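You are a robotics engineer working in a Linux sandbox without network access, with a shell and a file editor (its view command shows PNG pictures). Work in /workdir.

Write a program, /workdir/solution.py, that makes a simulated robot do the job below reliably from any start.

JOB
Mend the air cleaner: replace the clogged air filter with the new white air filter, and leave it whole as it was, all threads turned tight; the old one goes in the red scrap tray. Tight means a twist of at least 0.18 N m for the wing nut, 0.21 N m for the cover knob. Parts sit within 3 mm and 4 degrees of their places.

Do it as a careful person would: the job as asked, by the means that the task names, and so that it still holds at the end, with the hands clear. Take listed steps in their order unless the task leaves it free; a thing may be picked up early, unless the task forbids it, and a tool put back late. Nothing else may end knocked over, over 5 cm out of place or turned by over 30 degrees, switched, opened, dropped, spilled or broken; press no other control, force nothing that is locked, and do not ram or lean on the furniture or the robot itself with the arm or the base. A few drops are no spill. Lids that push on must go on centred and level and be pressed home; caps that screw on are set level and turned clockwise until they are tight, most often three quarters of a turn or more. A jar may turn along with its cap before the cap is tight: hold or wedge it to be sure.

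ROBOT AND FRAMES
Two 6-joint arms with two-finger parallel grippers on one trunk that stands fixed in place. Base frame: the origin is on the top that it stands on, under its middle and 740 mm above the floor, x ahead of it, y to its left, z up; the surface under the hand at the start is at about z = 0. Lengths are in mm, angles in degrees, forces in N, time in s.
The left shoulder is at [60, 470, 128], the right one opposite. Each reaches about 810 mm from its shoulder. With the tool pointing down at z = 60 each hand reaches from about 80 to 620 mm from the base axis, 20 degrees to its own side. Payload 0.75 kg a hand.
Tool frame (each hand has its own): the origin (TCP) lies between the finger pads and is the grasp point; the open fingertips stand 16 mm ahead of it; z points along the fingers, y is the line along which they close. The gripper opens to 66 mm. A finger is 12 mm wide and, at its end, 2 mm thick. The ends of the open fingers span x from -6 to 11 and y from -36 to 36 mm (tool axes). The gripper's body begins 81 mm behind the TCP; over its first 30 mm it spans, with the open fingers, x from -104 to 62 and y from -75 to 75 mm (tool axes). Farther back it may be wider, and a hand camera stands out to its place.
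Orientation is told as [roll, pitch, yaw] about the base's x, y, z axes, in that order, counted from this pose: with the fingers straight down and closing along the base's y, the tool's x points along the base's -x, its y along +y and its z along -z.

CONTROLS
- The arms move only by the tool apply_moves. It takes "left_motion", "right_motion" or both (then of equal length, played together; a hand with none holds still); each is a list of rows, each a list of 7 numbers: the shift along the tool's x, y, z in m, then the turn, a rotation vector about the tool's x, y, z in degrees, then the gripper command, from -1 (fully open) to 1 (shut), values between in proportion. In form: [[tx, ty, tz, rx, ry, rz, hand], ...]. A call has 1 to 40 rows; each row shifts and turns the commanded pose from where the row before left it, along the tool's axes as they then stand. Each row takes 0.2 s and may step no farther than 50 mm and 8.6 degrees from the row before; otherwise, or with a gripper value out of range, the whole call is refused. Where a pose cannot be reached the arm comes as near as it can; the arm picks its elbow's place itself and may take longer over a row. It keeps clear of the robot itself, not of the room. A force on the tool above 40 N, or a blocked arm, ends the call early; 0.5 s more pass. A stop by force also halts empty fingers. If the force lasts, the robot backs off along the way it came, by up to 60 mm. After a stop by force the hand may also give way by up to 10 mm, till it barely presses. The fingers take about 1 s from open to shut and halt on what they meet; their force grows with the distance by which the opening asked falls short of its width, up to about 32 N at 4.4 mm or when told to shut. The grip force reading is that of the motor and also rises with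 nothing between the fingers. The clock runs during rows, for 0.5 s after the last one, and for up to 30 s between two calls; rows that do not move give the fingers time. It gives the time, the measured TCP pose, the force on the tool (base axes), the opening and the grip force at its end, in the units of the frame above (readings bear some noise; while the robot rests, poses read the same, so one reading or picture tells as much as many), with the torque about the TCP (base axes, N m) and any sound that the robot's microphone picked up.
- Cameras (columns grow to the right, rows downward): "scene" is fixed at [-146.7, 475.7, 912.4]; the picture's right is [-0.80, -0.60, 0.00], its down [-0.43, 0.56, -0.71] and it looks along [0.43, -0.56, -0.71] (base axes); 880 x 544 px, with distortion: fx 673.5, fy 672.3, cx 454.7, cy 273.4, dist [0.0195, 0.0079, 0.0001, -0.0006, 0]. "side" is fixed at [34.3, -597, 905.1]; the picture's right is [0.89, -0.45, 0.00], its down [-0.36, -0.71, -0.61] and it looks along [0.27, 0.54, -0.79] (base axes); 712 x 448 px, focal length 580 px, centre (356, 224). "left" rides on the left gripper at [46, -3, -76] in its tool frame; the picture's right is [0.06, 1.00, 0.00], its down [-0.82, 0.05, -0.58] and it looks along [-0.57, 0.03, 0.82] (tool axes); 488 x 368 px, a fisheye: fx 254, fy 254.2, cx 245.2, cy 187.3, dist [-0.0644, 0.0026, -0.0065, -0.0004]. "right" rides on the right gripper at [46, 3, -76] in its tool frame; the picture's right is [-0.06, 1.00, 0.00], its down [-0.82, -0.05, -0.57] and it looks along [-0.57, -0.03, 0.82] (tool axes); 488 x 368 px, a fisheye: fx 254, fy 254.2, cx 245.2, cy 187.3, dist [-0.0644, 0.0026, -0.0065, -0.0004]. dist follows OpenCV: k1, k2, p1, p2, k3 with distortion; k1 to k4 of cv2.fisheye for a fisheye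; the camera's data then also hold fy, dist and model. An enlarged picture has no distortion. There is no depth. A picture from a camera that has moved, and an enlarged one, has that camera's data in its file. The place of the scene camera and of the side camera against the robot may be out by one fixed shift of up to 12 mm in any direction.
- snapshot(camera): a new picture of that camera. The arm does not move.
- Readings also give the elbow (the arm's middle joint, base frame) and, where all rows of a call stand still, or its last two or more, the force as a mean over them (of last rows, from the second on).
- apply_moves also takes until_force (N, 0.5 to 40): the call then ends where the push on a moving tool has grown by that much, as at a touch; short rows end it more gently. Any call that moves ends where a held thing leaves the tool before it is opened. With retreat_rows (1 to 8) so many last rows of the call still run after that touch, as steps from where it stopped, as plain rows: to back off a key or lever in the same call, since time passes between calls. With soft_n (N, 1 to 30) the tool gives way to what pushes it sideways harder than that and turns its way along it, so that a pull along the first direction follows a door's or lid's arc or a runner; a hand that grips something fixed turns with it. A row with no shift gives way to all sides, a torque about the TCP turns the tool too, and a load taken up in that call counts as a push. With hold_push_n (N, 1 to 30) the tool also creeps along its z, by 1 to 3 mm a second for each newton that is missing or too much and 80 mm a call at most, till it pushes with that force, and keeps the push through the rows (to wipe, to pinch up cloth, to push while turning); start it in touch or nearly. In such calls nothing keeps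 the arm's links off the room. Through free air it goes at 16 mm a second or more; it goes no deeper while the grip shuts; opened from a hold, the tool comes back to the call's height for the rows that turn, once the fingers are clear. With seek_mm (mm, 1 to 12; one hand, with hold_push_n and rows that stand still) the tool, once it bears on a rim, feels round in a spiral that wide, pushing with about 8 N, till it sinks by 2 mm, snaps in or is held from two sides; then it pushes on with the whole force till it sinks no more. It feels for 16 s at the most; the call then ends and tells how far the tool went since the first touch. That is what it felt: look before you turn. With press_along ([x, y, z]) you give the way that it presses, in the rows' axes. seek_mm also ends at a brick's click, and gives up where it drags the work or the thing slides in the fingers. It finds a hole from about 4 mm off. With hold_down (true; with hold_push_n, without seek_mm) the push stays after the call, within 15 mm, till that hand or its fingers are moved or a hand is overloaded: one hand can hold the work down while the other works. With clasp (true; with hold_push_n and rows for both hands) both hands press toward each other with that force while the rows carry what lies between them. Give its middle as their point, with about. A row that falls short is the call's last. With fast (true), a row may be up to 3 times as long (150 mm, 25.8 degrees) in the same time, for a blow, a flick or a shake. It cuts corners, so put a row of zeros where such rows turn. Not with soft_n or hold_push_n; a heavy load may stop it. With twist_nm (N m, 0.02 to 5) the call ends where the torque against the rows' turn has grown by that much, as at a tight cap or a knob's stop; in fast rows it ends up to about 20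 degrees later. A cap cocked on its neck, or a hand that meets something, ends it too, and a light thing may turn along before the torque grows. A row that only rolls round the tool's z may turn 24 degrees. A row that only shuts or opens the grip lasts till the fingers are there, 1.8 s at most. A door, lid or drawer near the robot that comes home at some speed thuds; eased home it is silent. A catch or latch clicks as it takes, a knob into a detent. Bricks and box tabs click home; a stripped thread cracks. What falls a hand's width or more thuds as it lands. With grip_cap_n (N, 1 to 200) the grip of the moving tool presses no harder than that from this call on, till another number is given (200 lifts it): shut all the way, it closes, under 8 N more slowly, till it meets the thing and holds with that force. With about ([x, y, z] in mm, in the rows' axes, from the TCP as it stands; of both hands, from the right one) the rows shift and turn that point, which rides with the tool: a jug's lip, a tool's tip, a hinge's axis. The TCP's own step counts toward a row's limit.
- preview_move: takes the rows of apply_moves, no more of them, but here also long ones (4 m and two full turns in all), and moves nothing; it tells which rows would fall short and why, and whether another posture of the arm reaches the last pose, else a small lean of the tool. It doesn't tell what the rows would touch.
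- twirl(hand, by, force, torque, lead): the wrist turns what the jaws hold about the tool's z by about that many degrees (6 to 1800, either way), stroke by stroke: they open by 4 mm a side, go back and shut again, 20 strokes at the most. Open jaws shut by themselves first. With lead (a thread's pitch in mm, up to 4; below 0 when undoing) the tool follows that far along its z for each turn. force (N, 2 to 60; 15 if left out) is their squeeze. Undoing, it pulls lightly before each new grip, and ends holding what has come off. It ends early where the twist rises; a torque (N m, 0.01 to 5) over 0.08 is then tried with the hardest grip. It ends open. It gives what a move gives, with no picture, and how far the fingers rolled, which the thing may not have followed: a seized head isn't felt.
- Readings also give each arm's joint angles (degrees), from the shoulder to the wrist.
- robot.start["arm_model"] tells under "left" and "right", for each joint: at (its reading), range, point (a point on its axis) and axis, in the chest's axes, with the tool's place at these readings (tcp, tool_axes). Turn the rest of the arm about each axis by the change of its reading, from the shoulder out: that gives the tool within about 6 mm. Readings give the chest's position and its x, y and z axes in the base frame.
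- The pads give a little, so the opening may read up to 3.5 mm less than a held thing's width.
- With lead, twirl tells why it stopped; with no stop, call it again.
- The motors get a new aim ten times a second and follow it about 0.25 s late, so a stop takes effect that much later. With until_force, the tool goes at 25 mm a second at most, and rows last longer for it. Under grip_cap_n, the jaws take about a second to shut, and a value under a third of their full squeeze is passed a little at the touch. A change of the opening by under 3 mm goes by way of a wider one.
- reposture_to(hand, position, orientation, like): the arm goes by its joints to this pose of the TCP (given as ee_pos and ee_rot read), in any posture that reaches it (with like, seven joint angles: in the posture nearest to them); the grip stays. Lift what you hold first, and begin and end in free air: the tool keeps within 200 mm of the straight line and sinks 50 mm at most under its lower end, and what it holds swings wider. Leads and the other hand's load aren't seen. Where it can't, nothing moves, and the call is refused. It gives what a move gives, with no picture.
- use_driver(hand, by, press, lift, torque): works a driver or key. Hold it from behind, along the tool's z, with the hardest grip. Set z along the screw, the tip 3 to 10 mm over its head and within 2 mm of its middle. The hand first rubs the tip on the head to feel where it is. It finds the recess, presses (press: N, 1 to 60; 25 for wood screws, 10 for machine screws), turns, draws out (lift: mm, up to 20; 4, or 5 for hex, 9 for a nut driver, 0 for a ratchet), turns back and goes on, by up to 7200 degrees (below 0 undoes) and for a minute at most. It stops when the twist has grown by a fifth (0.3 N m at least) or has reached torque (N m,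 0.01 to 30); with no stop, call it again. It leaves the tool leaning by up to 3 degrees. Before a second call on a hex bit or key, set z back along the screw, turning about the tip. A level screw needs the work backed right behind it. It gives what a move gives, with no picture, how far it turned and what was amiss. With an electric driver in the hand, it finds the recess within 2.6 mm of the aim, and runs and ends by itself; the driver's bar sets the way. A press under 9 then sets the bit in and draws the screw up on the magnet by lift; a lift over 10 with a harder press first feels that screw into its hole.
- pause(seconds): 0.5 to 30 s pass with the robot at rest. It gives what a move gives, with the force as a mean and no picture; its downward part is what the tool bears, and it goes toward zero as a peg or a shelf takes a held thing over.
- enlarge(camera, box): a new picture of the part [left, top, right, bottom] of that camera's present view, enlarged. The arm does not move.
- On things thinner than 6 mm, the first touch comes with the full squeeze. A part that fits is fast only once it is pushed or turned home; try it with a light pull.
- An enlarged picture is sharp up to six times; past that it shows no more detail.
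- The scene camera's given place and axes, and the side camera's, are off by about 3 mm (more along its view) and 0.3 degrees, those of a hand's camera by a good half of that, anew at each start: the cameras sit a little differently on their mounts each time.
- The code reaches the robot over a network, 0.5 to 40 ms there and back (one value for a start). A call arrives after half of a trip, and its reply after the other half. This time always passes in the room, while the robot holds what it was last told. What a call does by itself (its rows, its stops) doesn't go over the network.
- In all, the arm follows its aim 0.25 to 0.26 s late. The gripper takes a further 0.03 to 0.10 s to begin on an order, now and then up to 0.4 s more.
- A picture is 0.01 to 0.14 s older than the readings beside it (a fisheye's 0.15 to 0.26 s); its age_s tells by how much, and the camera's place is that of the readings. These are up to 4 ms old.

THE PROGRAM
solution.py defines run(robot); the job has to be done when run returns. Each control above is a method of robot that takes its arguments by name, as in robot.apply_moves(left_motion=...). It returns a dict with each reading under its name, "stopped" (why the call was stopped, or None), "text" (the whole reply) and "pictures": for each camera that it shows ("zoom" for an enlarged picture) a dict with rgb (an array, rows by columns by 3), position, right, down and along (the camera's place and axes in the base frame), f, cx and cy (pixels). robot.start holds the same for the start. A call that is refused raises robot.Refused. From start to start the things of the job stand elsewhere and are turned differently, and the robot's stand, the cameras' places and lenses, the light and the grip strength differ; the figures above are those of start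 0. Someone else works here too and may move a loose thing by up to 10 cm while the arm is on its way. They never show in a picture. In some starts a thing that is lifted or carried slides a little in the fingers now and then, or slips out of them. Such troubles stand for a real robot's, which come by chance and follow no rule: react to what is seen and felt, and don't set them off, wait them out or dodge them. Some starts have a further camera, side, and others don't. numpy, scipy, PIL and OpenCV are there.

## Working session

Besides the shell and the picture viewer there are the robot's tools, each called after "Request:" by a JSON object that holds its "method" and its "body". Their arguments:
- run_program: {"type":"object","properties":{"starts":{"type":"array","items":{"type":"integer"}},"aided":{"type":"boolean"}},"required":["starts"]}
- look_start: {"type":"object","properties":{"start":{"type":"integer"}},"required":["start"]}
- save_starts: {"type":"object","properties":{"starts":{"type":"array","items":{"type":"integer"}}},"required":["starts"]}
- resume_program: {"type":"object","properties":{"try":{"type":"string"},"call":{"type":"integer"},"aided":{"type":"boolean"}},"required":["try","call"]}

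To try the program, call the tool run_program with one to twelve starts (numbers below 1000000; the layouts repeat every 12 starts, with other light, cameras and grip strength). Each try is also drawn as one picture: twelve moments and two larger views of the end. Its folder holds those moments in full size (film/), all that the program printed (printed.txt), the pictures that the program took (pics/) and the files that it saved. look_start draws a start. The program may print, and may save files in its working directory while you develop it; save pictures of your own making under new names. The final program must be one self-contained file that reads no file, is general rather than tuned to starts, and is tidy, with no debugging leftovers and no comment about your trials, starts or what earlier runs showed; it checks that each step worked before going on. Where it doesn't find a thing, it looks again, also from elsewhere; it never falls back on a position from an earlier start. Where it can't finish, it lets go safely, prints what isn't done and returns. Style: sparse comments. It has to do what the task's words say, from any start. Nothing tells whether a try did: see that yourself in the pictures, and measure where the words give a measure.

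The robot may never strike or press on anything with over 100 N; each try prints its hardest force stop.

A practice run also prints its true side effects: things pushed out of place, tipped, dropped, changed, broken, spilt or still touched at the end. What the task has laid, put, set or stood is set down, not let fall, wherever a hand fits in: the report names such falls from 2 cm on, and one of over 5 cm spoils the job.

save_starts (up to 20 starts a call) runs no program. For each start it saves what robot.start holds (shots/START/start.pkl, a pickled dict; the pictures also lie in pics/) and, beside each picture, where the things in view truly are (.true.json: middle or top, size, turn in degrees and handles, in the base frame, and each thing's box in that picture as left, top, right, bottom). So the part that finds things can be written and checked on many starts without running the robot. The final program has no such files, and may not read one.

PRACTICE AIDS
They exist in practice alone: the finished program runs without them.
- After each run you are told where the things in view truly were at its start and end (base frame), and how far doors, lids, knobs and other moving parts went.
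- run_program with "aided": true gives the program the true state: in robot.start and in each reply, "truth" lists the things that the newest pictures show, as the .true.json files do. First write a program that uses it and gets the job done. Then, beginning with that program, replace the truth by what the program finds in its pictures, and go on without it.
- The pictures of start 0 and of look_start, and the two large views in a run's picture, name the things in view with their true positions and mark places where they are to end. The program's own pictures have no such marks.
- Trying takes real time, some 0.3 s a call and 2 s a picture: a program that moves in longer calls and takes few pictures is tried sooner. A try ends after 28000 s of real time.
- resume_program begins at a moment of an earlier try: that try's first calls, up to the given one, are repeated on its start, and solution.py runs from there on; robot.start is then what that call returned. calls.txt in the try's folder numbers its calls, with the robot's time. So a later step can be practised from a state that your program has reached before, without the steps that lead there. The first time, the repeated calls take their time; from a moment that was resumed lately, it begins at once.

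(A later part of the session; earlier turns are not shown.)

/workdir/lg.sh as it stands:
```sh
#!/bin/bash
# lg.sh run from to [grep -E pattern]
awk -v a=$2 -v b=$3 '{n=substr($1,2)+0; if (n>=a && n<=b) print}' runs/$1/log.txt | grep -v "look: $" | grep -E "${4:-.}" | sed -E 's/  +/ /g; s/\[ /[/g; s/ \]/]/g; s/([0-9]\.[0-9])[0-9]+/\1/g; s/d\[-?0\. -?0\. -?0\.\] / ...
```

Request:
{"method": "run_program", "body": {"starts": [108,109,110,111,112,113,114,115,116,117,118,119], "aided": true}}

```text
start 108: the program ran to its end; ended at 1225 s after 875 calls; force stops 0; side effects: none; picture: runs/019_start108/film.png
truly, at the start (base frame, mm): white air filter middle [373.0, -188.0, 25.0], turned 41.0 degrees; air cleaner cover middle [260.0, -280.0, 116.0], turned -90.0 degrees; cover knob middle [260.0, -280.0, 170.0], turned -90.0 degrees; red scrap tray top [280.0, 100.0, 4.0], turned -90.0 degrees; beige paver middle [520.0, -530.0, 12.0], turned -82.0 degrees
truly, at the end (base frame, mm): white air filter middle [260.0, -280.0, 97.0], turned 178.0 degrees; air cleaner cover middle [260.0, -281.0, 116.0], turned -92.0 degrees; cover knob middle [260.0, -280.0, 170.0], turned 60.0 degrees; clogged air filter middle [284.0, 100.0, 29.0], turned -126.0 degrees; red scrap tray top [280.0, 100.0, 4.0], turned -90.0 degrees; beige paver middle [520.0, -530.0, 12.0], turned -82.0 degrees
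Trying again: the filter plate slipped
new filter: 1.4 mm off its seat
filter plate: 1.2 mm off its seat
wing nut: 0.6 mm off its seat, tight at 0.34 N m
cover: 0.8 mm off its seat
cover knob: 1.0 mm off its seat, tight at 0.38 N m
calls 875 t 1225.0 cpu 25

start 109: the program ran to its end; ended at 1408 s after 993 calls; force stops 0; side effects: none; picture: runs/019_start109/film.png
truly, at the start (base frame, mm): white air filter middle [145.0, 151.0, 25.0], turned 64.0 degrees; air cleaner cover middle [160.0, -80.0, 116.0], turned -90.0 degrees; cover knob middle [160.0, -80.0, 170.0], turned -90.0 degrees; red scrap tray top [180.0, 300.0, 4.0], turned -90.0 degrees; leaflet middle [396.0, 327.0, 133.0], turned -99.0 degrees; red scrap tray middle [180.0, 300.0, 18.0], turned -90.0 degrees; beige paver middle [420.0, -330.0, 12.0], turned -82.0 degrees
truly, at the end (base frame, mm): white air filter middle [160.0, -80.0, 97.0], turned -101.0 degrees; air cleaner cover middle [161.0, -80.0, 116.0], turned -89.0 degrees; cover knob middle [160.0, -80.0, 170.0], turned -15.0 degrees; clogged air filter middle [170.0, 294.0, 29.0], turned 141.0 degrees; red scrap tray top [180.0, 300.0, 4.0], turned -90.0 degrees; leaflet middle [396.0, 327.0, 133.0], turned -99.0 degrees; beige paver middle [420.0, -330.0, 12.0], turned -82.0 degrees; red scrap tray middle [180.0, 300.0, 18.0], turned -90.0 degrees
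new filter: 0.7 mm off its seat
filter plate: 0.6 mm off its seat
wing nut: 0.5 mm off its seat, tight at 0.47 N m
cover: 0.9 mm off its seat
cover knob: 1.2 mm off its seat, tight at 0.43 N m
calls 993 t 1407.7 cpu 27

start 110: the program ran to its end; ended at 1210 s after 860 calls; force stops 0; side effects: none; picture: runs/019_start110/film.png
truly, at the start (base frame, mm): white air filter middle [200.0, -84.0, 25.0], turned 0.0 degrees; air cleaner cover middle [10.0, -130.0, 116.0], turned -90.0 degrees; cover knob middle [10.0, -130.0, 170.0], turned -90.0 degrees; red scrap tray top [30.0, 250.0, 4.0], turned -90.0 degrees; leaflet middle [380.0, 286.0, 133.0], turned -80.0 degrees; beige paver middle [270.0, -380.0, 12.0], turned -82.0 degrees
truly, at the end (base frame, mm): white air filter middle [10.0, -130.0, 97.0], turned 28.0 degrees; air cleaner cover middle [10.0, -131.0, 116.0], turned -94.0 degrees; cover knob middle [10.0, -130.0, 170.0], turned 47.0 degrees; clogged air filter middle [27.0, 247.0, 29.0], turned -178.0 degrees; red scrap tray top [30.0, 250.0, 4.0], turned -90.0 degrees; beige paver middle [270.0, -380.0, 12.0], turned -82.0 degrees; leaflet middle [380.0, 286.0, 133.0], turned -80.0 degrees
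new filter: 0.7 mm off its seat
filter plate: 0.8 mm off its seat
wing nut: 1.1 mm off its seat, tight at 0.35 N m
cover: 1.1 mm off its seat
cover knob: 1.1 mm off its seat, tight at 0.44 N m
calls 860 t 1209.8 cpu 26

start 111: the program ran to its end; ended at 1274 s after 916 calls; force stops 0; side effects: none; picture: runs/019_start111/film.png
truly, at the start (base frame, mm): white air filter middle [309.0, 57.0, 25.0], turned 31.0 degrees; air cleaner cover middle [160.0, 20.0, 116.0], turned -90.0 degrees; cover knob middle [160.0, 20.0, 170.0], turned -90.0 degrees; red scrap tray top [231.0, 233.0, 4.0], turned -127.0 degrees; red scrap tray middle [231.0, 233.0, 18.0], turned -127.0 degrees; beige paver middle [420.0, -230.0, 12.0], turned -82.0 degrees; leaflet middle [537.0, 439.0, 133.0], turned -79.0 degrees
truly, at the end (base frame, mm): white air filter middle [160.0, 20.0, 97.0], turned 34.0 degrees; air cleaner cover middle [159.0, 20.0, 116.0], turned -73.0 degrees; cover knob middle [160.0, 20.0, 170.0], turned 62.0 degrees; clogged air filter middle [228.0, 233.0, 29.0], turned -77.0 degrees; red scrap tray top [231.0, 233.0, 4.0], turned -127.0 degrees; leaflet middle [537.0, 439.0, 133.0], turned -79.0 degrees; red scrap tray middle [231.0, 233.0, 18.0], turned -127.0 degrees; beige paver middle [420.0, -230.0, 12.0], turned -82.0 degrees
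Trying again: the fingers missed the wing nut
new filter: 1.3 mm off its seat
Trying again: something is in the left hand's way
Trying again: something is in the left hand's way
Trying again: something is in the left hand's way
filter plate: 1.3 mm off its seat
wing nut: 0.5 mm off its seat, tight at 0.35 N m
cover: 1.3 mm off its seat
cover knob: 0.8 mm off its seat, tight at 0.45 N m
calls 916 t 1273.5 cpu 24

start 112: the program ran to its end; ended at 1125 s after 795 calls; force stops 1, the hardest at 58 N; side effects: none; picture: runs/019_start112/film.png
truly, at the start (base frame, mm): white air filter middle [378.0, -284.0, 25.0], turned -173.0 degrees; air cleaner cover middle [260.0, -280.0, 116.0], turned -90.0 degrees; cover knob middle [260.0, -280.0, 170.0], turned -90.0 degrees; red scrap tray top [280.0, 100.0, 4.0], turned -90.0 degrees; beige paver middle [520.0, -530.0, 12.0], turned -82.0 degrees
truly, at the end (base frame, mm): white air filter middle [261.0, -280.0, 97.0], turned 123.0 degrees; air cleaner cover middle [261.0, -280.0, 116.0], turned -82.0 degrees; cover knob middle [260.0, -280.0, 170.0], turned 10.0 degrees; clogged air filter middle [295.0, 100.0, 29.0], turned -30.0 degrees; red scrap tray top [280.0, 100.0, 4.0], turned -90.0 degrees; beige paver middle [520.0, -530.0, 12.0], turned -82.0 degrees
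new filter: 0.7 mm off its seat
filter plate: 0.8 mm off its seat
wing nut: 0.9 mm off its seat, tight at 0.39 N m
Trying again: the right hand was stopped
cover: 1.0 mm off its seat
cover knob: 0.6 mm off its seat, tight at 0.43 N m
calls 795 t 1125.4 cpu 27

start 113: the program ran to its end; ended at 1198 s after 829 calls; force stops 0; side effects: none; picture: runs/019_start113/film.png
truly, at the start (base frame, mm): white air filter middle [140.0, -186.0, 25.0], turned -53.0 degrees; air cleaner cover middle [10.0, -180.0, 116.0], turned -90.0 degrees; cover knob middle [10.0, -180.0, 170.0], turned -90.0 degrees; red scrap tray top [30.0, 200.0, 4.0], turned -90.0 degrees; leaflet middle [361.0, 276.0, 133.0], turned -71.0 degrees; beige paver middle [270.0, -430.0, 12.0], turned -82.0 degrees
truly, at the end (base frame, mm): white air filter middle [11.0, -180.0, 97.0], turned 36.0 degrees; air cleaner cover middle [11.0, -181.0, 116.0], turned -96.0 degrees; cover knob middle [10.0, -180.0, 170.0], turned 61.0 degrees; clogged air filter middle [25.0, 198.0, 29.0], turned -132.0 degrees; red scrap tray top [30.0, 200.0, 4.0], turned -90.0 degrees; beige paver middle [270.0, -430.0, 12.0], turned -82.0 degrees; leaflet middle [361.0, 276.0, 133.0], turned -71.0 degrees
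new filter: 1.0 mm off its seat
filter plate: 0.8 mm off its seat
wing nut: 0.2 mm off its seat, tight at 0.42 N m
cover: 1.3 mm off its seat
cover knob: 1.2 mm off its seat, tight at 0.39 N m
calls 829 t 1198.0 cpu 25

start 114: the program ran to its end; ended at 1208 s after 860 calls; force stops 0; side effects: none; picture: runs/019_start114/film.png
truly, at the start (base frame, mm): white air filter middle [365.0, 59.0, 25.0], turned -73.0 degrees; air cleaner cover middle [260.0, 20.0, 116.0], turned -90.0 degrees; cover knob middle [260.0, 20.0, 170.0], turned -90.0 degrees; red scrap tray top [280.0, 400.0, 4.0], turned -90.0 degrees; red scrap tray middle [280.0, 400.0, 18.0], turned -90.0 degrees; leaflet middle [535.0, 420.0, 133.0], turned -84.0 degrees
truly, at the end (base frame, mm): white air filter middle [260.0, 20.0, 97.0], turned -46.0 degrees; air cleaner cover middle [259.0, 21.0, 116.0], turned -58.0 degrees; cover knob middle [260.0, 20.0, 170.0], turned 137.0 degrees; clogged air filter middle [290.0, 409.0, 29.0], turned 153.0 degrees; red scrap tray top [280.0, 400.0, 4.0], turned -90.0 degrees; red scrap tray middle [280.0, 400.0, 18.0], turned -90.0 degrees; leaflet middle [535.0, 420.0, 133.0], turned -84.0 degrees
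new filter: 0.9 mm off its seat
filter plate: 1.1 mm off its seat
wing nut: 1.0 mm off its seat, tight at 0.37 N m
cover: 1.1 mm off its seat
cover knob: 1.0 mm off its seat, tight at 0.39 N m
calls 860 t 1208.0 cpu 24

start 115: the program ran to its end; ended at 1273 s after 884 calls; force stops 0; side effects: none; picture: runs/019_start115/film.png
truly, at the start (base frame, mm): white air filter middle [224.0, 143.0, 25.0], turned -121.0 degrees; air cleaner cover middle [260.0, 20.0, 116.0], turned -90.0 degrees; cover knob middle [260.0, 20.0, 170.0], turned -90.0 degrees; red scrap tray top [280.0, 400.0, 4.0], turned -90.0 degrees; red scrap tray middle [280.0, 400.0, 18.0], turned -90.0 degrees; leaflet middle [652.0, 398.0, 133.0], turned -104.0 degrees; beige paver middle [520.0, -230.0, 12.0], turned -82.0 degrees
truly, at the end (base frame, mm): white air filter middle [260.0, 20.0, 97.0], turned -160.0 degrees; air cleaner cover middle [259.0, 21.0, 116.0], turned -90.0 degrees; cover knob middle [260.0, 20.0, 170.0], turned 119.0 degrees; clogged air filter middle [277.0, 399.0, 29.0], turned 147.0 degrees; red scrap tray top [280.0, 400.0, 4.0], turned -90.0 degrees; red scrap tray middle [280.0, 400.0, 18.0], turned -90.0 degrees; leaflet middle [652.0, 398.0, 133.0], turned -104.0 degrees
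Trying again: something is in the left hand's way
Trying again: the left hand was stopped
Trying again: the left hand was stopped
new filter: 1.0 mm off its seat
filter plate: 0.9 mm off its seat
wing nut: 0.8 mm off its seat, tight at 0.41 N m
cover: 1.5 mm off its seat
cover knob: 1.2 mm off its seat, tight at 0.45 N m
calls 884 t 1272.7 cpu 19

start 116: the program ran to its end; ended at 1239 s after 882 calls; force stops 0; side effects: none; picture: runs/019_start116/film.png
truly, at the start (base frame, mm): white air filter middle [106.0, -30.0, 25.0], turned -89.0 degrees; air cleaner cover middle [60.0, -180.0, 116.0], turned -90.0 degrees; cover knob middle [60.0, -180.0, 170.0], turned -90.0 degrees; red scrap tray top [80.0, 200.0, 4.0], turned -90.0 degrees; beige paver middle [320.0, -430.0, 12.0], turned -82.0 degrees; leaflet middle [325.0, 172.0, 133.0], turned -97.0 degrees
truly, at the end (base frame, mm): white air filter middle [61.0, -180.0, 97.0], turned 46.0 degrees; air cleaner cover middle [61.0, -181.0, 116.0], turned -89.0 degrees; cover knob middle [60.0, -180.0, 170.0], turned 0.0 degrees; clogged air filter middle [96.0, 206.0, 29.0], turned 177.0 degrees; red scrap tray top [80.0, 200.0, 4.0], turned -90.0 degrees; beige paver middle [320.0, -430.0, 12.0], turned -82.0 degrees; leaflet middle [325.0, 172.0, 133.0], turned -97.0 degrees
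new filter: 1.2 mm off its seat
filter plate: 0.9 mm off its seat
wing nut: 1.7 mm off its seat, tight at 0.35 N m
cover: 0.9 mm off its seat
cover knob: 0.9 mm off its seat, tight at 0.39 N m
calls 882 t 1239.5 cpu 25

start 117: the program ran to its end; ended at 1102 s after 796 calls; force stops 0; side effects: none; picture: runs/019_start117/film.png
truly, at the start (base frame, mm): white air filter middle [92.0, -21.0, 25.0], turned -82.0 degrees; air cleaner cover middle [110.0, -180.0, 116.0], turned -90.0 degrees; cover knob middle [110.0, -180.0, 170.0], turned -90.0 degrees; red scrap tray top [130.0, 200.0, 4.0], turned -90.0 degrees; leaflet middle [367.0, 328.0, 133.0], turned -75.0 degrees; beige paver middle [370.0, -430.0, 12.0], turned -82.0 degrees; red scrap tray middle [130.0, 200.0, 18.0], turned -90.0 degrees
truly, at the end (base frame, mm): white air filter middle [111.0, -180.0, 97.0], turned 5.0 degrees; air cleaner cover middle [110.0, -180.0, 116.0], turned -87.0 degrees; cover knob middle [110.0, -180.0, 170.0], turned 1.0 degrees; clogged air filter middle [140.0, 197.0, 29.0], turned -27.0 degrees; red scrap tray top [130.0, 200.0, 4.0], turned -90.0 degrees; leaflet middle [367.0, 328.0, 133.0], turned -75.0 degrees; beige paver middle [370.0, -430.0, 12.0], turned -82.0 degrees
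new filter: 1.1 mm off its seat
filter plate: 1.2 mm off its seat
wing nut: 0.3 mm off its seat, tight at 0.41 N m
cover: 0.7 mm off its seat
cover knob: 0.9 mm off its seat, tight at 0.40 N m
calls 796 t 1101.6 cpu 25

start 118: the program ran to its end; ended at 1218 s after 883 calls; force stops 0; side effects: none; picture: runs/019_start118/film.png
truly, at the start (base frame, mm): white air filter middle [298.0, 228.0, 25.0], turned -70.0 degrees; air cleaner cover middle [260.0, 20.0, 116.0], turned -90.0 degrees; cover knob middle [260.0, 20.0, 170.0], turned -90.0 degrees; red scrap tray top [280.0, 400.0, 4.0], turned -90.0 degrees; red scrap tray middle [280.0, 400.0, 18.0], turned -90.0 degrees; leaflet middle [582.0, 396.0, 133.0], turned -103.0 degrees; beige paver middle [520.0, -230.0, 12.0], turned -82.0 degrees
truly, at the end (base frame, mm): white air filter middle [260.0, 20.0, 97.0], turned -119.0 degrees; air cleaner cover middle [259.0, 21.0, 116.0], turned -92.0 degrees; cover knob middle [260.0, 20.0, 170.0], turned 60.0 degrees; clogged air filter middle [285.0, 399.0, 29.0], turned -57.0 degrees; red scrap tray top [280.0, 400.0, 4.0], turned -90.0 degrees; red scrap tray middle [280.0, 400.0, 18.0], turned -90.0 degrees; leaflet middle [582.0, 396.0, 133.0], turned -103.0 degrees
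Trying again: something is in the left hand's way
Trying again: the fingers missed the new filter
new filter: 1.0 mm off its seat
filter plate: 0.8 mm off its seat
wing nut: 0.9 mm off its seat, tight at 0.37 N m
cover: 1.5 mm off its seat
cover knob: 0.9 mm off its seat, tight at 0.46 N m
calls 883 t 1217.6 cpu 20

start 119: the program ran to its end; ended at 1192 s after 853 calls; force stops 0; side effects: none; picture: runs/019_start119/film.png
truly, at the start (base frame, mm): white air filter middle [367.0, 60.0, 25.0], turned 100.0 degrees; air cleaner cover middle [260.0, -80.0, 116.0], turned -90.0 degrees; cover knob middle [260.0, -80.0, 170.0], turned -90.0 degrees; red scrap tray top [280.0, 300.0, 4.0], turned -90.0 degrees; red scrap tray middle [280.0, 300.0, 18.0], turned -90.0 degrees
truly, at the end (base frame, mm): white air filter middle [260.0, -80.0, 97.0], turned -96.0 degrees; air cleaner cover middle [260.0, -79.0, 116.0], turned -89.0 degrees; cover knob middle [260.0, -80.0, 170.0], turned 60.0 degrees; clogged air filter middle [281.0, 304.0, 29.0], turned 172.0 degrees; red scrap tray top [280.0, 300.0, 4.0], turned -90.0 degrees; red scrap tray middle [280.0, 300.0, 18.0], turned -90.0 degrees; beige paver middle [520.0, -330.0, 12.0], turned -82.0 degrees; leaflet middle [660.0, 332.0, 133.0], turned -87.0 degrees
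new filter: 0.8 mm off its seat
filter plate: 0.5 mm off its seat
wing nut: 1.0 mm off its seat, tight at 0.36 N m
cover: 1.2 mm off its seat
cover knob: 1.0 mm off its seat, tight at 0.45 N m
calls 853 t 1192.0 cpu 23
```

```bash
cd /workdir; ctx(){ for n in $(grep "Trying again" runs/$1/log.txt | sed -E 's/^\[([0-9]+).*/\1/' | sed -n "$2"); do echo "== $1 $n"; W=210 ./lg.sh $1 $((n-$3)) $((n+$4)); done; }; ctx 019_start112 1p 12 8; ctx 019_start111 1p 8 6
```

```text
== 019_start112 634
[623 868] look: in hand [0.3 -2.0 89.8] tilt [-0.4 2.0] yaw -75.6 q90 TRUE [259.0,-279.0] foot 180.0 yaw -81.0 tilt 0
[623 868] observe: err [-13.7 25.4 -4.9 10.0 1.0 -1.5] q98 (wide) held [4.2 -28.2 173.9] tilt [1.2 7.5] yaw 10.4
[624 872] r 6 d[-16.8 -0.9 -3.6] p[269.5,-293.6,274.6] q6 109.0 F[1.3,1.6,3.1] T-3 w49.5 
[625 873] r 5 d[-0.8 0.2 0.5] p[269.8,-294.2,274.3] q6 108.9 F[1.5,2.4,3.4] T-1 w49.5 
[625 873] approach: miss [0.3 -0.2 -0.0 0.1 -0.2 0.0] lag [1.2 -2.1 -1.6 -0.3 -0.3 -0.0]
[627 874] look: in hand [0.3 -2.0 89.8] tilt [-0.4 1.9] yaw -75.5 q93 TRUE [264.0,-302.0] foot 180.0 yaw -82.0 tilt 8
[627 874] observe: err [-15.9 30.5 -6.1 8.7 0.5 -1.7] q63 held [2. -2.8 178.2] tilt [0.3 -1.5] yaw 9.7
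[628 876] r 5 d[-6.2 -0.2 0.1] p[273.6,-299.6,272.4] q6 107.0 F[3.9,5.2,2.3] T-9 w49.5 
[629 878] r 5 d[-0.0 -1.3 -3.0] p[272.6,-298.9,275.1] q6 106.9 F[4.3,4.9,3.1] T-4 w49.5 
[630 879] r 5 d[-0.4 -0.6 -0.2] p[272.7,-299.6,276.3] q6 106.7 F[4.7,5.1,3.2] T-5 w49.5 
[631 881] r 5 d[0.4 -0.2 0.8] p[271.7,-299.4,275.1] q6 106.9 F[4.6,4.4,3.7] T-5 w49.5 
[631 881] approach: miss [0.5 -0.0 0.3 -0.1 0.1 -0.0] lag [-0.2 -2.5 1.1 0.2 -0.2 -0.0]
[633 882] look: in hand [0.3 -2.0 89.8] tilt [-0.4 1.9] yaw -75.5 q92 TRUE [266.0,-306.0] foot 182.0 yaw -81.0 tilt 6
[633 882] observe: err [-15.8 30.8 -6.1 8.7 0.4 -1.7] q65 held [0.1 -0.3 179.0] tilt [0.2 0.0] yaw 10.2
[634 884] r 8 d[14.0 4.6 83.3] p[273.9,-310.5,231.5] q6 107.8 F[-2.6,-4.7,-3.6] T2 w49.5 STOP6 the force on the tool passed its limit at 58 N (the readings are from after the stop)
[634 884] PRINT Trying again: the right hand was stopped
[634 884] > install cover
[634 884] > fetch right cover
[634 884] > put_on cover
[635 885] r 3 d[-3.5 -0.2 -63.5] r-1 p[271.1,-302.2,293.9] q6 105.8 F[-2.6,-3.5,-4.9] T3 w49.5 
[637 886] look: in hand [0.9 -4.8 88.1] tilt [-2.1 9.1] yaw -78.0 q85 TRUE [264.0,-305.0] foot 203.0 yaw -80.0 tilt 5
[637 886] observe: err [-16.1 30.6 -6.1 8.3 0.4 -1.4] q73 held [4.7 -5.4 200.3] tilt [-3.0 6.4] yaw 13.1
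[638 888] r 6 d[8.2 1.4 18.6] r3 p[269.9,-295.4,277.0] q6 112.1 F[1.7,2.3,2.7] T-4 w49.5 
[639 889] r 5 d[-0.8 0.8 3.6] p[270.6,-297.1,274.3] q6 112.1 F[1.5,2.8,2.8] T-2 w49.5 
[640 891] r 5 d[-0.0 0.6 0.5] p[271.8,-297.6,273.6] q6 112.2 F[1.8,2.1,3.5] T-8 w49.5 
[641 892] r 5 d[0.6 -0.3 -0.4] p[271.7,-297.4,273.6] q6 112.3 F[0.3,1.9,2.6] T-5 w49.5 
[641 892] approach: miss [-0.4 0.3 0.2 0.0 -0.1 0.1] lag [0.8 -3.3 -2.0 -0.6 -0.3 -0.4]
== 019_start111 191
[183 264] observe: err [-4.9 -4.6 1.4 -1.8 -0.7 -4.1] q84
[183 264] inspect: wing nut [-0. 0.0 135.0] tilt [-0.1 -0.2] yaw 51.3 q91 (best of 2) TRUE [160.0,20.0] foot 135.0 yaw 51.0 tilt 0
[184 267] l 9 r206 p[163.6,26.3,155.4] q6 -47.9 F[0.9,-4.7,0.8] T-5 w45.9 
[185 269] l 5 d[-1.4 -0.1 -2.0] p[163.6,25.0,160.5] q6 -48.1 F[1.7,-6.5,2.1] T-5 w45.9 
[186 270] l 5 d[-1.2 0.0 5.9] p[162.9,25.2,161.4] q6 -48.2 F[0.0,-1.3,3.5] T1 w45.9 
[187 272] l 5 d[-1.1 0.7 6.8] p[162.5,23.0,154.5] q6 -47.6 F[0.8,-2.2,2.7] T3 w45.9 
[188 273] l 5 d[1.1 -0.5 0.0] p[161.9,24.4,147.9] q6 -48.1 F[2.0,-6.6,2.6] T-4 w45.9 
[188 273] approach: miss [0.8 -0.2 6.6 -0.7 -0.1 0.2] lag [-1.3 0.9 1.4 -0.7 0.2 0.0]
[189 274] l 1 p[162.1,24.3,147.8] q6 -48.0 F[2.1,-7.1,3.5] T-1 w20.7 
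[190 275] l 1 p[162.3,24.2,147.7] q6 -48.0 F[2.3,-6.8,2.8] T3 w45.6 
[191 277] l 4 d[0.3 -1.0 -29.9] p[161.4,25.7,168.5] q6 -48.0 F[0.0,0.2,-2.7] T-3 w45.6 
[191 277] PRINT Trying again: the fingers missed the wing nut
[191 277] > remove wing nut
[191 277] > take_off wing nut
[192 278] l 3 d[2.4 -4.9 -96.4] p[161.2,26.5,276.3] q6 -48.0 F[-2.1,10.7,-6.4] T0 w65.8 
[193 280] l 8 r-161 p[160.5,26.4,277.2] q6 113.4 F[-0.1,1.9,0.2] T6 w65.8 
[194 281] l 1 d[-2.0 -1.4 -0.0] p[161.7,22.0,269.0] q6 113.8 F[4.3,-14.8,6.0] T1 w65.8 
[195 282] l 3 d[-0.2 -2.0 78.4] p[162.6,24.5,189.5] q6 113.6 F[1.8,-11.1,2.6] T-3 w65.8 
[197 283] observe: err [-4.2 -5.4 1.5 -1.4 -0.4 -4.1] q84
[197 283] inspect: wing nut [0.4 -0.1 134.7] tilt [0.0 -0.3] yaw 51.4 q82 TRUE [160.0,20.0] foot 135.0 yaw 51.0 tilt 0
[197 283] > undo left wing nut 6.5
```

```bash
cd /workdir && ctx(){ for n in $(grep "Trying again" runs/$1/log.txt | sed -E 's/^\[([0-9]+).*/\1/' | sed -n "$2"); do echo "== $1 $n"; W=210 ./lg.sh $1 $((n-$3)) $((n+$4)); done; }; ctx 019_start111 2p 8 26; ctx 019_start115 1p 7 18
```

```text
== 019_start111 485
[477 651] observe: err [-4.7 -4.9 1.8 -1.7 -0.5 -4.2] q88
[477 651] inspect: new filter [-0.1 0.4 73.2] tilt [-0.2 -0.1] yaw -0.2 q99 TRUE [160.0,20.0] foot 72.0 yaw 34.0 tilt 0
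[477 651] PRINT new filter: 1.3 mm off its seat
[477 651] > install filter plate
[477 651] > fetch left filter plate
[477 651] > pick_up left filter plate
[477 651] > sight left filter plate
[478 652] l 3 d[1.2 4.0 -78.5] p[162.2,26.3,278.5] q6 114.4 F[-2.2,11.2,-7.3] T2 w66.1 
[479 653] l 4 r71 p[162.1,25.6,279.3] q6 43.5 F[-1.2,3.3,-1.4] T1 w66.1 
[480 656] l 7 d[-219.1 98.8 15.3] r-23 p[409.2,24.5,273.8] q6 41.3 F[2.2,-3.8,0.9] T3 w66.1 
[481 657] l 5 d[22.9 21.3 156.0] p[403.9,27.3,120.0] q6 41.7 F[-9.2,12.2,-3.9] T0 w66.1 
[482 658] l 12 d[-1.0 -0.5 51.6] {'until_force': 8} p[403.7,27.4,112.8] q6 41.7 F[-7.5,9.2,-2.7] T-1 w66.1 STOP4 the force on the tool changed by as much as was asked
[483 660] l 10 d[-0.8 -0.4 44.4] {'until_force': 8} p[404.2,26.5,111.2] q6 41.7 F[-9.8,11.7,-4.1] T1 w66.1 STOP4 the force on the tool changed by as much as was asked
[484 661] l 10 d[-0.8 -0.4 42.8] {'until_force': 8} p[404.3,26.7,112.0] q6 41.7 F[-9.4,12.2,-3.7] T3 w66.1 STOP3 the force on the tool changed by as much as was asked
[484 661] feel: True z 113.8
[485 662] l 4 d[0.7 0.4 -39.9] p[404.5,26.5,138.1] q6 41.6 F[-3.2,4.3,-0.2] T5 w66.1 
[485 662] NOTE left hand out of reach,approached as far as the arm can: row 3 (row 3: the arm is stretched; short by 7.0 mm and 0.0 degrees)
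[485 662] PRINT Trying again: something is in the left hand's way
[485 662] > install filter plate
[485 662] > fetch left filter plate
[485 662] > pick_up left filter plate
[485 662] > sight left filter plate
[486 663] l 2 r45 p[403.8,27.4,131.0] q6 -2.8 F[2.7,-4.0,-0.8] T0 w66.1 
[487 663] l 1 d[-0.7 -1.3 13.8] p[403.6,27.2,110.0] q6 -3.2 F[10.9,-14.4,3.1] T-3 w66.1 
[488 664] l 1 d[0.3 0.1 24.2] p[402.9,28.0,100.9] q6 -3.1 F[-7.0,9.2,-2.2] T-1 w66.1 
[489 666] l 11 d[-1.0 0.2 47.5] {'until_force': 8} p[402.3,28.2,75.7] q6 -3.1 F[-7.2,10.2,-2.7] T1 w66.1 STOP7 the force on the tool changed by as much as was asked
[490 667] l 6 d[-0.4 0.1 22.3] {'until_force': 8} p[401.7,29.0,71.4] q6 -3.1 F[-7.2,8.3,-3.4] T0 w66.1 STOP3 the force on the tool changed by as much as was asked
[491 668] l 5 d[-0.3 0.1 18.] {'until_force': 8} p[402.5,28.2,69.1] q6 -3.1 F[0.5,0.1,-0.5] T0 w66.1 STOP3 the force on the tool changed by as much as was asked
[492 669] l 5 d[-0.3 0.1 15.7] {'until_force': 8} p[402.9,27.7,68.2] q6 -3.1 F[-0.1,1.0,-0.4] T3 w66.1 STOP3 the force on the tool changed by as much as was asked
[492 669] feel: True z 70.0
[493 671] l 5 d[0.8 -0.2 -39.9] p[402.6,27.8,111.1] q6 -3.1 F[-11.3,12.0,-3.3] T-3 w66.1 
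[493 671] PRINT Trying again: something is in the left hand's way
[493 671] > install filter plate
[493 671] > fetch left filter plate
[493 671] > pick_up left filter plate
[493 671] > sight left filter plate
[494 671] l 1 d[0.1 -0.0 -5.7] p[402.9,27.5,117.8] q6 -3.1 F[-9.9,12.4,-3.8] T4 w66.1 
[495 673] l 11 d[-1.0 0.3 48.6] {'until_force': 8} p[403.1,27.3,112.2] q6 -3.1 F[-9.4,11.1,-3.1] T0 w66.1 STOP4 the force on the tool changed by as much as was asked
[496 674] l 10 d[-0.9 0.2 43.] {'until_force': 8} p[403.1,27.5,108.9] q6 -3.1 F[-7.8,11.2,-3.6] T-2 w66.1 STOP3 the force on the tool changed by as much as was asked
[497 675] l 9 d[-0.8 0.2 39.7] {'until_force': 8} p[403.6,26.6,109.3] q6 -3.1 F[-1.8,0.7,0.3] T1 w66.1 STOP3 the force on the tool changed by as much as was asked
[497 675] feel: True z 111.1
[498 676] l 5 d[0.8 -0.2 -39.9] p[402.5,28.0,141.9] q6 -3.2 F[-3.6,5.2,0.2] T-2 w66.1 
[498 676] NOTE left hand out of reach,approached as far as the arm can: row 5 (row 5: the arm is stretched; short by 9.0 mm and 0.0 degrees)
[498 676] PRINT Trying again: something is in the left hand's way
[498 676] > install filter plate
[498 676] > fetch left filter plate
[498 676] > pick_up left filter plate
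[498 676] > sight left filter plate
[499 677] l 1 d[-0.6 0.1 31.3] p[401.6,29.4,99.3] q6 -3.1 F[11.2,-14.4,2.1] T4 w66.1 
[500 678] l 12 d[-1.1 0.3 51.6] {'until_force': 8} p[401.4,29.0,90.0] q6 -3.2 F[8.2,-9.9,2.7] T1 w66.1 STOP3 the force on the tool changed by as much as was asked
[501 681] l 10 d[-0.9 0.2 42.4] {'until_force': 8} p[400.8,30.8,44.1] q6 -3.2 F[9.4,-12.4,0.4] T1 w66.1 
[501 681] feel: False z 45.9
[503 682] spot: filter plate [398.5 21.3 1.] tilt [0.6 0.8] yaw -45.0 q94 TRUE [401.0,21.0] foot 0.0 yaw -129.0 tilt 0
[504 684] l 5 d[-0.5 0.0 10.5] p[402.6,30.4,40.0] q6 -3.2 F[5.1,-7.3,1.8] T0 w40.0 
[505 685] l 5 d[-5.8 -1.8 5.6] p[406.2,23.9,41.6] q6 -3.6 F[2.4,-2.2,3.6] T1 w40.0 
[506 686] l 5 d[1.2 -1.1 7.4] p[403.5,24.6,33.7] q6 -3.3 F[1.6,-1.5,3.1] T1 w40.0 
[507 688] l 5 d[-0.4 0.6 -0.5] p[404.4,23.8,34.0] q6 -2.9 F[1.4,-2.4,3.1] T-2 w40.0 
[507 688] approach: miss [-0.0 0.7 0.2 -0.1 -0.1 -0.3] lag [-1.5 -2.8 -9.5 -0.6 0.1 -0.2]
[508 689] l 4 d[-0.3 0.0 12.8] {'until_force': 8} p[404.5,23.8,21.2] q6 -2.9 F[1.8,-2.5,2.4] T0 w40.0 
[508 689] feel: False z 23.0
[509 690] l 1 p[404.7,24.2,20.6] q6 -2.9 F[-3.3,5.1,3.9] T-2 w19.6 
[510 692] l 3 d[0.5 -0.0 -19.9] p[401.8,27.9,26.5] q6 -2.8 F[-3.7,6.8,-4.0] T-1 w19.6 
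[510 692] > put_on filter plate
[511 694] l 10 d[-26.9 1.7 -236.2] p[400.8,24.9,269.2] q6 -2.8 F[-3.7,6.2,-6.2] T0 w19.6 
== 019_start115 142
[135 193] l 5 d[10.1 11.1 108.7] p[399.6,76.9,198.0] q6 49.3 F[2.3,-1.8,3.1] T-1 w49.7 
[136 194] l 12 d[-0.1 -0.5 54.7] {'until_force': 8} p[399.8,76.9,166.9] q6 49.3 F[1.6,-1.4,-1.1] T-1 w49.7 STOP5 the force on the tool changed by as much as was asked
[137 196] l 6 d[-0.0 -0.2 23.6] {'until_force': 8} p[399.7,77.0,163.2] q6 49.3 F[1.6,-1.7,-2.0] T-2 w49.7 STOP2 the force on the tool changed by as much as was asked
[138 196] l 5 d[-0.0 -0.2 19.9] {'until_force': 8} p[398.7,77.2,158.2] q6 49.3 F[-5.6,5.4,-4.5] T1 w49.7 STOP2 the force on the tool changed by as much as was asked
[139 198] l 4 d[-0.0 -0.1 14.9] {'until_force': 8} p[399.1,77.3,152.8] q6 49.3 F[-4.4,5.5,-4.6] T0 w49.7 STOP3 the force on the tool changed by as much as was asked
[140 199] l 3 d[-0.0 -0.0 9.5] {'until_force': 8} p[398.8,77.6,147.3] q6 49.3 F[-4.5,4.9,-4.3] T-2 w49.7 STOP3 the force on the tool changed by as much as was asked
[141 200] l 2 d[-0.0 -0.0 4.0] {'until_force': 8} p[400.1,76.4,147.0] q6 49.3 F[5.8,-6.4,2.3] T-2 w49.7 STOP2 the force on the tool changed by as much as was asked
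[141 200] feel: True z 151.0 foot 60.8
[142 202] l 5 d[0.0 0.4 -40.] p[398.8,77.7,188.6] q6 49.3 F[-9.6,10.5,-6.6] T0 w49.7 
[142 202] PRINT Trying again: something is in the left hand's way
[142 202] > remove cover
[142 202] free_place: [110. 180. 0.]
[142 202] > set_down left 
[143 203] l 3 d[0.2 -0.4 -59.3] p[399.1,75.8,248.0] q6 48.9 F[2.9,-2.6,1.5] T1 w49.7 
[144 204] l 2 r43 p[399.2,74.6,244.8] q6 6.4 F[-6.1,5.9,-5.3] T1 w49.7 
[145 207] l 13 d[234.3 -190.4 -6.6] r32 p[110.8,172.8,247.7] q6 5.8 F[1.8,-6.4,2.4] T1 w49.7 
[146 208] l 3 d[-0.8 -0.2 54.9] p[110.6,175.6,195.9] q6 6.0 F[0.5,-3.6,1.2] T-4 w49.7 
[147 211] l 12 d[-0.8 -0.2 54.7] {'until_force': 8} p[110.6,176.6,143.0] q6 6.0 F[0.9,-0.9,2.9] T-2 w49.7 
[148 212] l 2 d[-0.0 -0.0 1.8] {'until_force': 8} p[110.7,176.3,140.9] q6 6.0 F[-0.2,-0.6,2.8] T-2 w49.7 
[148 212] feel: False z 144.9 foot 54.6
[150 213] look: in hand [1.8 1.6 89.9] tilt [-0.0 -0.1] yaw -135.3 q91 TRUE [107.0,178.0] foot 53.0 yaw 148.0 tilt 0
[151 215] l 5 d[-0.3 -1.1 21.5] r1 p[110.4,175.6,119.0] q6 5.7 F[0.1,-2.4,1.9] T1 w49.7 
[152 216] l 5 d[-0.7 -2.9 11.0] p[108.6,174.5,107.6] q6 5.4 F[0.8,-0.6,2.2] T-4 w49.7 
[152 216] approach: miss [-0.9 -0.0 0.3 -0.1 0.0 0.4] lag [-6.9 -0.7 -5.4 -0.2 0.6 0.4]
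[153 218] l 12 d[-1.1 -0.1 49.9] {'until_force': 5.0} p[108.3,174.4,87.0] q6 5.7 F[1.1,-0.1,1.3] T5 w49.7 STOP7 the force on the tool changed by as much as was asked
[154 219] l 7 d[-0.7 -0.1 29.3] {'until_force': 5.0} p[108.2,174.6,86.9] q6 5.7 F[0.6,0.7,0.3] T1 w49.7 STOP3 the force on the tool changed by as much as was asked
[154 219] feel: True z 90.9 foot 1.0
[155 220] l 1 p[107.8,175.8,87.1] q6 6.0 F[0.4,0.6,-1.6] T2 w65.5 
[156 222] l 5 d[1.0 0.1 -42.9] p[106.9,177.9,123.8] q6 6.1 F[-0.8,0.3,-5.6] T0 w65.5 
[156 222] > remove wing nut
[156 222] > take_off wing nut
[157 223] l 4 d[7.2 -0.2 -106.5] p[104.8,178.2,230.6] q6 6.2 F[0.3,0.1,-3.7] T0 w65.5 
[158 225] l 5 r-104 p[104.6,178.1,232.6] q6 110.6 F[0.0,-2.1,-0.8] T2 w65.5 
[159 227] l 7 d[-32.3 -216.8 -6.0] r-16 p[255.8,20.4,235.4] q6 110.8 F[-4.8,11.0,-6.0] T-3 w65.5 
[160 228] l 2 d[0.5 -0.6 48.4] p[256.8,18.4,179.1] q6 111.0 F[5.8,-13.5,3.3] T0 w65.5 
```

```bash
cd /workdir && ctx(){ for n in $(grep "Trying again" runs/$1/log.txt | sed -E 's/^\[([0-9]+).*/\1/' | sed -n "$2"); do echo "== $1 $n"; W=230 ./lg.sh $1 $((n-$3)) $((n+$4)); done; }; ctx 019_start115 2p 6 8; ctx 019_start118 2p 14 0;  ctx 019_start108 1p 3 8; W=200 ./lg.sh 019_start112 612 623
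```

```text
== 019_start115 304
[298 427] observe: err [2.6 3.5 3.1 -1.2 0.5 0.2] q91
[298 427] inspect: wing nut [0.0 -0.4 143.1] tilt [0.2 0.0] yaw 93.4 q87 TRUE [260.0,20.0] foot 142.0 yaw 93.0 tilt 0
[298 427] > undo left wing nut 1
[299 429] l 8 r179 p[261.0,21.2,165.2] q6 -20.7 F[0.6,-0.2,0.8] T2 w45.7 
[300 431] l 6 d[0.4 -0.4 -15.8] p[262.2,21.6,183.8] q6 -21.2 F[0.7,-4.2,3.0] T-1 w45.7 
[301 432] l 5 d[-3.1 -1.4 3.8] p[261.1,18.1,178.8] q6 -20.9 F[2.2,-3.9,3.3] T-3 w45.7 
[301 432] approach: miss [-0.1 0.1 1.0 -0.2 -0.0 -0.1] lag [-6.2 -2.3 -2.4 -1.5 0.0 0.1]
[302 434] l 5 d[0.0 -0.1 17.8] {'until_force': 8} p[260.4,18.4,158.6] q6 -20.8 F[2.4,-5.7,4.1] T3 w45.7 
[302 434] feel: False z 161.7
[303 435] l 1 p[261.4,18.4,155.3] q6 -20.7 F[4.3,-7.8,2.1] T-4 w14.4 
[304 436] l 8 d[0. 0. -0.6] r-179 p[262.8,20.0,156.1] q6 25.6 F[-0.5,3.9,-0.3] T-75 w18.7 STOP5 the arm was blocked
[304 436] PRINT Trying again: the left hand was stopped
[305 438] l 4 d[-0.1 -0.6 13.8] {'until_force': 5.0} p[262.4,19.5,156.5] q6 24.1 F[-2.1,5.7,0.4] T1 w14.4 STOP3 the force on the tool changed by as much as was asked
[305 438] feel: True z 159.6 foot 144.3
[306 439] l 1 p[262.3,19.8,156.7] q6 24.8 F[-2.1,5.0,-2.1] T-1 w46.1 
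[306 439] > remove wing nut
[306 439] > take_off wing nut
[307 440] l 3 d[3.5 -2.8 -84.7] r1 p[256.6,20.5,242.1] q6 24.5 F[-3.8,11.1,-5.5] T1 w65.9 
[308 442] l 4 r-86 p[255.8,19.1,242.8] q6 110.3 F[-5.6,11.6,-6.8] T1 w65.9 
[309 442] l 1 d[0.6 1.3 -0.0] p[253.6,17.0,239.7] q6 110.4 F[4.2,-10.0,5.0] T-2 w65.9 
[310 443] l 2 d[0.1 0.4 43.8] p[254.9,16.9,190.3] q6 110.5 F[5.7,-12.7,3.1] T-1 w65.9 
[312 444] observe: err [2.7 3.3 3.5 -1.3 0.6 0.1] q89
[312 444] inspect: wing nut [-0.5 -0.1 143.5] tilt [-0.5 -0.0] yaw 105.9 q97 TRUE [260.0,20.0] foot 142.0 yaw 106.0 tilt 0
[312 444] > undo left wing nut 0.5
== 019_start118 419
[405 553] l 6 d[-165.9 -64.6 -9.3] r32 p[289.0,233.3,189.9] q6 -36.7 F[-2.9,3.0,-2.8] T-1 w66.0 
[406 554] l 2 d[-3.5 0.6 69.9] p[293.7,227.9,125.5] q6 -36.7 F[0.7,-1.3,3.0] T-1 w66.0 
[407 555] l 5 d[-0.8 0.1 16.4] {'until_force': 8} p[292.1,226.9,106.4] q6 -36.6 F[0.4,0.2,3.5] T-1 w66.0 
[407 555] feel: False z 108.3
[409 556] spot: new filter [304.8 235.6 0.4] tilt [0.1 0.3] yaw 2.8 q97 TRUE [298.0,228.0] foot 0.0 yaw -70.0 tilt 0
[410 557] l 1 r14 p[291.6,226.7,104.9] q6 -50.0 F[1.7,-1.5,2.7] T2 w66.0 
[411 559] l 5 d[3.9 4.7 27.2] r-1 p[298.8,231.3,78.2] q6 -50.7 F[1.1,0.1,2.6] T1 w66.0 
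[412 560] l 5 d[-2.0 0.6 7.5] p[298.9,230.9,72.4] q6 -50.6 F[1.0,-0.3,2.2] T-1 w66.0 
[413 562] l 5 d[-1.3 0.3 1.8] p[298.4,229.2,69.3] q6 -50.0 F[0.6,-0.6,2.7] T-4 w66.0 
[414 563] l 5 d[0.4 0.6 -1.2] p[299.3,231.0,70.2] q6 -51.1 F[-1.0,0.9,2.4] T-5 w66.0 
[414 563] approach: miss [-0.2 -1.5 0.3 -0.2 -0.4 0.1] lag [-4.0 5.4 -6.5 0.9 0.6 0.2]
[415 565] l 7 d[-1.0 0.7 27.6] {'until_force': 8} p[298.9,227.9,44.3] q6 -50.6 F[1.1,-0.1,2.6] T-3 w66.0 
[416 566] l 2 d[-0.0 0.0 1.7] {'until_force': 8} p[298.8,227.8,42.0] q6 -50.6 F[1.0,-0.4,3.2] T1 w66.0 
[416 566] feel: False z 43.9
[417 567] l 1 p[298.7,228.0,40.7] q6 -50.6 F[-0.8,0.1,2.4] T-1 w0.0 
[418 569] l 1 p[298.6,228.0,40.5] q6 -50.6 F[0.0,0.2,2.3] T-3 w66.0 
[419 570] l 4 d[1.1 -0.7 -29.9] p[295.5,231.5,61.1] q6 -50.6 F[0.1,-0.3,-5.1] T0 w66.0 
[419 570] PRINT Trying again: the fingers missed the new filter
[419 570] > install new filter
[419 570] > fetch left new filter
[419 570] > pick_up left new filter
[419 570] > sight left new filter
== 019_start108 311
[308 432] r 4 d[-0.1 0.1 -10.] {'until_force': 8} p[258.6,-277.1,149.3] q6 -47.2 F[3.1,2.3,-5.4] T1 w20.9 
[309 433] r 2 d[-0.0 0.0 -3.3] {'until_force': 8} p[258.1,-276.9,150.8] q6 -47.2 F[4.5,3.8,-5.5] T-2 w20.9 
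[310 434] r 2 d[-0.0 0.0 -1.8] {'until_force': 8} p[258.5,-277.0,153.1] q6 -47.2 F[2.5,2.5,-5.8] T2 w20.9 
[310 434] feel: False z 154.9 foot 133.9
[311 436] r 6 d[-0.5 0.8 -56.5] p[257.8,-277.7,201.9] q6 -47.0 F[1.4,1.8,2.6] T-2 w0.0 STOP6 the held thing left the tool
[311 436] PRINT Trying again: the filter plate slipped
[313 439] r 1 p[258.0,-277.8,201.1] q6 -46.9 F[1.1,0.4,2.4] T2 w40.0 
[314 440] r 3 d[-0.1 0.4 -25.] p[257.7,-278.2,220.6] q6 -46.9 F[-1.5,-1.1,-4.1] T-2 w40.0 
[314 440] > locate right filter plate
[315 441] r 2 d[5.3 -0.2 35.1] r-1 p[258.3,-283.1,190.1] q6 -48.4 F[5.1,3.3,1.8] T-2 w65.9 
[317 442] observe: err [0.3 6.1 1.7 -1.2 -0.1 -1.0] q89
[317 442] inspect: filter plate [0.0 0.3 123.0] tilt [0.0 0.6] yaw -4.1 q86 TRUE [260.0,-280.0] foot 122.0 yaw -79.0 tilt 0
[317 442] > remove filter plate
[317 442] > take_off filter plate
[318 443] r 1 d[0.8 -0.0 -0.0] p[258.6,-284.2,189.2] q6 -48.8 F[2.0,1.5,0.3] T2 w65.9 
[612 855] r 8 d[0.9 -13.0 -190.5] r1 p[392.0,-414.0,294.0] q6 -6.4 F[-5.8,-0.7,-4.7] T3 w49.5 
[613 856] r 5 r113 p[392.3,-414.4,294.6] q6 105.8 F[-4.0,-0.4,-3.2] T2 w49.5 
[614 858] r 8 d[147.2 -105.2 -14.8] r-33 p[267.1,-281.2,295.1] q6 107.7 F[3.7,3.7,1.9] T1 w49.5 
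[615 859] r 1 d[1.3 -0.0 12.3] p[265.8,-282.2,283.0] q6 108.0 F[4.7,3.5,2.9] T0 w49.5 
[617 860] look: in hand [0.3 -2.0 89.8] tilt [-0.4 2.0] yaw -75.3 q93 TRUE [261.0,-285.0] foot 194.0 yaw -80.0 tilt 1
[617 860] observe: err [-8.0 8.9 2.3 2.6 2.1 -1.6] q64 held [-0.4 6.0 195.3] tilt [-0.4 -1.0] yaw 10.9
[618 862] r 5 d[4.3 0.6 17.9] r1 p[264.8,-278.7,264.6] q6 110.0 F[4.5,4.7,3.0] T-7 w49.5 
[619 864] r 5 d[0.4 -0.1 -2.4] p[264.1,-278.5,267.0] q6 110.0 F[4.6,5.1,2.7] T-8 w49.5 
[620 865] r 5 d[0.3 0.6 0.0] p[264.1,-278.4,267.9] q6 109.4 F[3.0,3.9,2.9] T-4 w49.5 
[621 867] r 5 d[0.4 0.5 0.9] p[263.9,-278.0,268.4] q6 109.5 F[2.2,2.5,2.4] T-2 w49.5 
[621 867] approach: miss [0.5 0.0 -1.4 -0.3 0.1 -0.2] lag [0.3 -1.1 -1.2 -0.1 0.0 -0.2]
[623 868] look: in hand [0.3 -2.0 89.8] tilt [-0.4 2.0] yaw -75.6 q90 TRUE [259.0,-279.0] foot 180.0 yaw -81.0 tilt 0
[623 868] observe: err [-13.7 25.4 -4.9 10.0 1.0 -1.5] q98 (wide) held [4.2 -28.2 173.9] tilt [1.2 7.5] yaw 10.4
```

```bash
cd /workdir && python3 sv.py h400 c4 019_start112 617 623 627 637 643 019_start111 183 197
```

```text
(no output)
```

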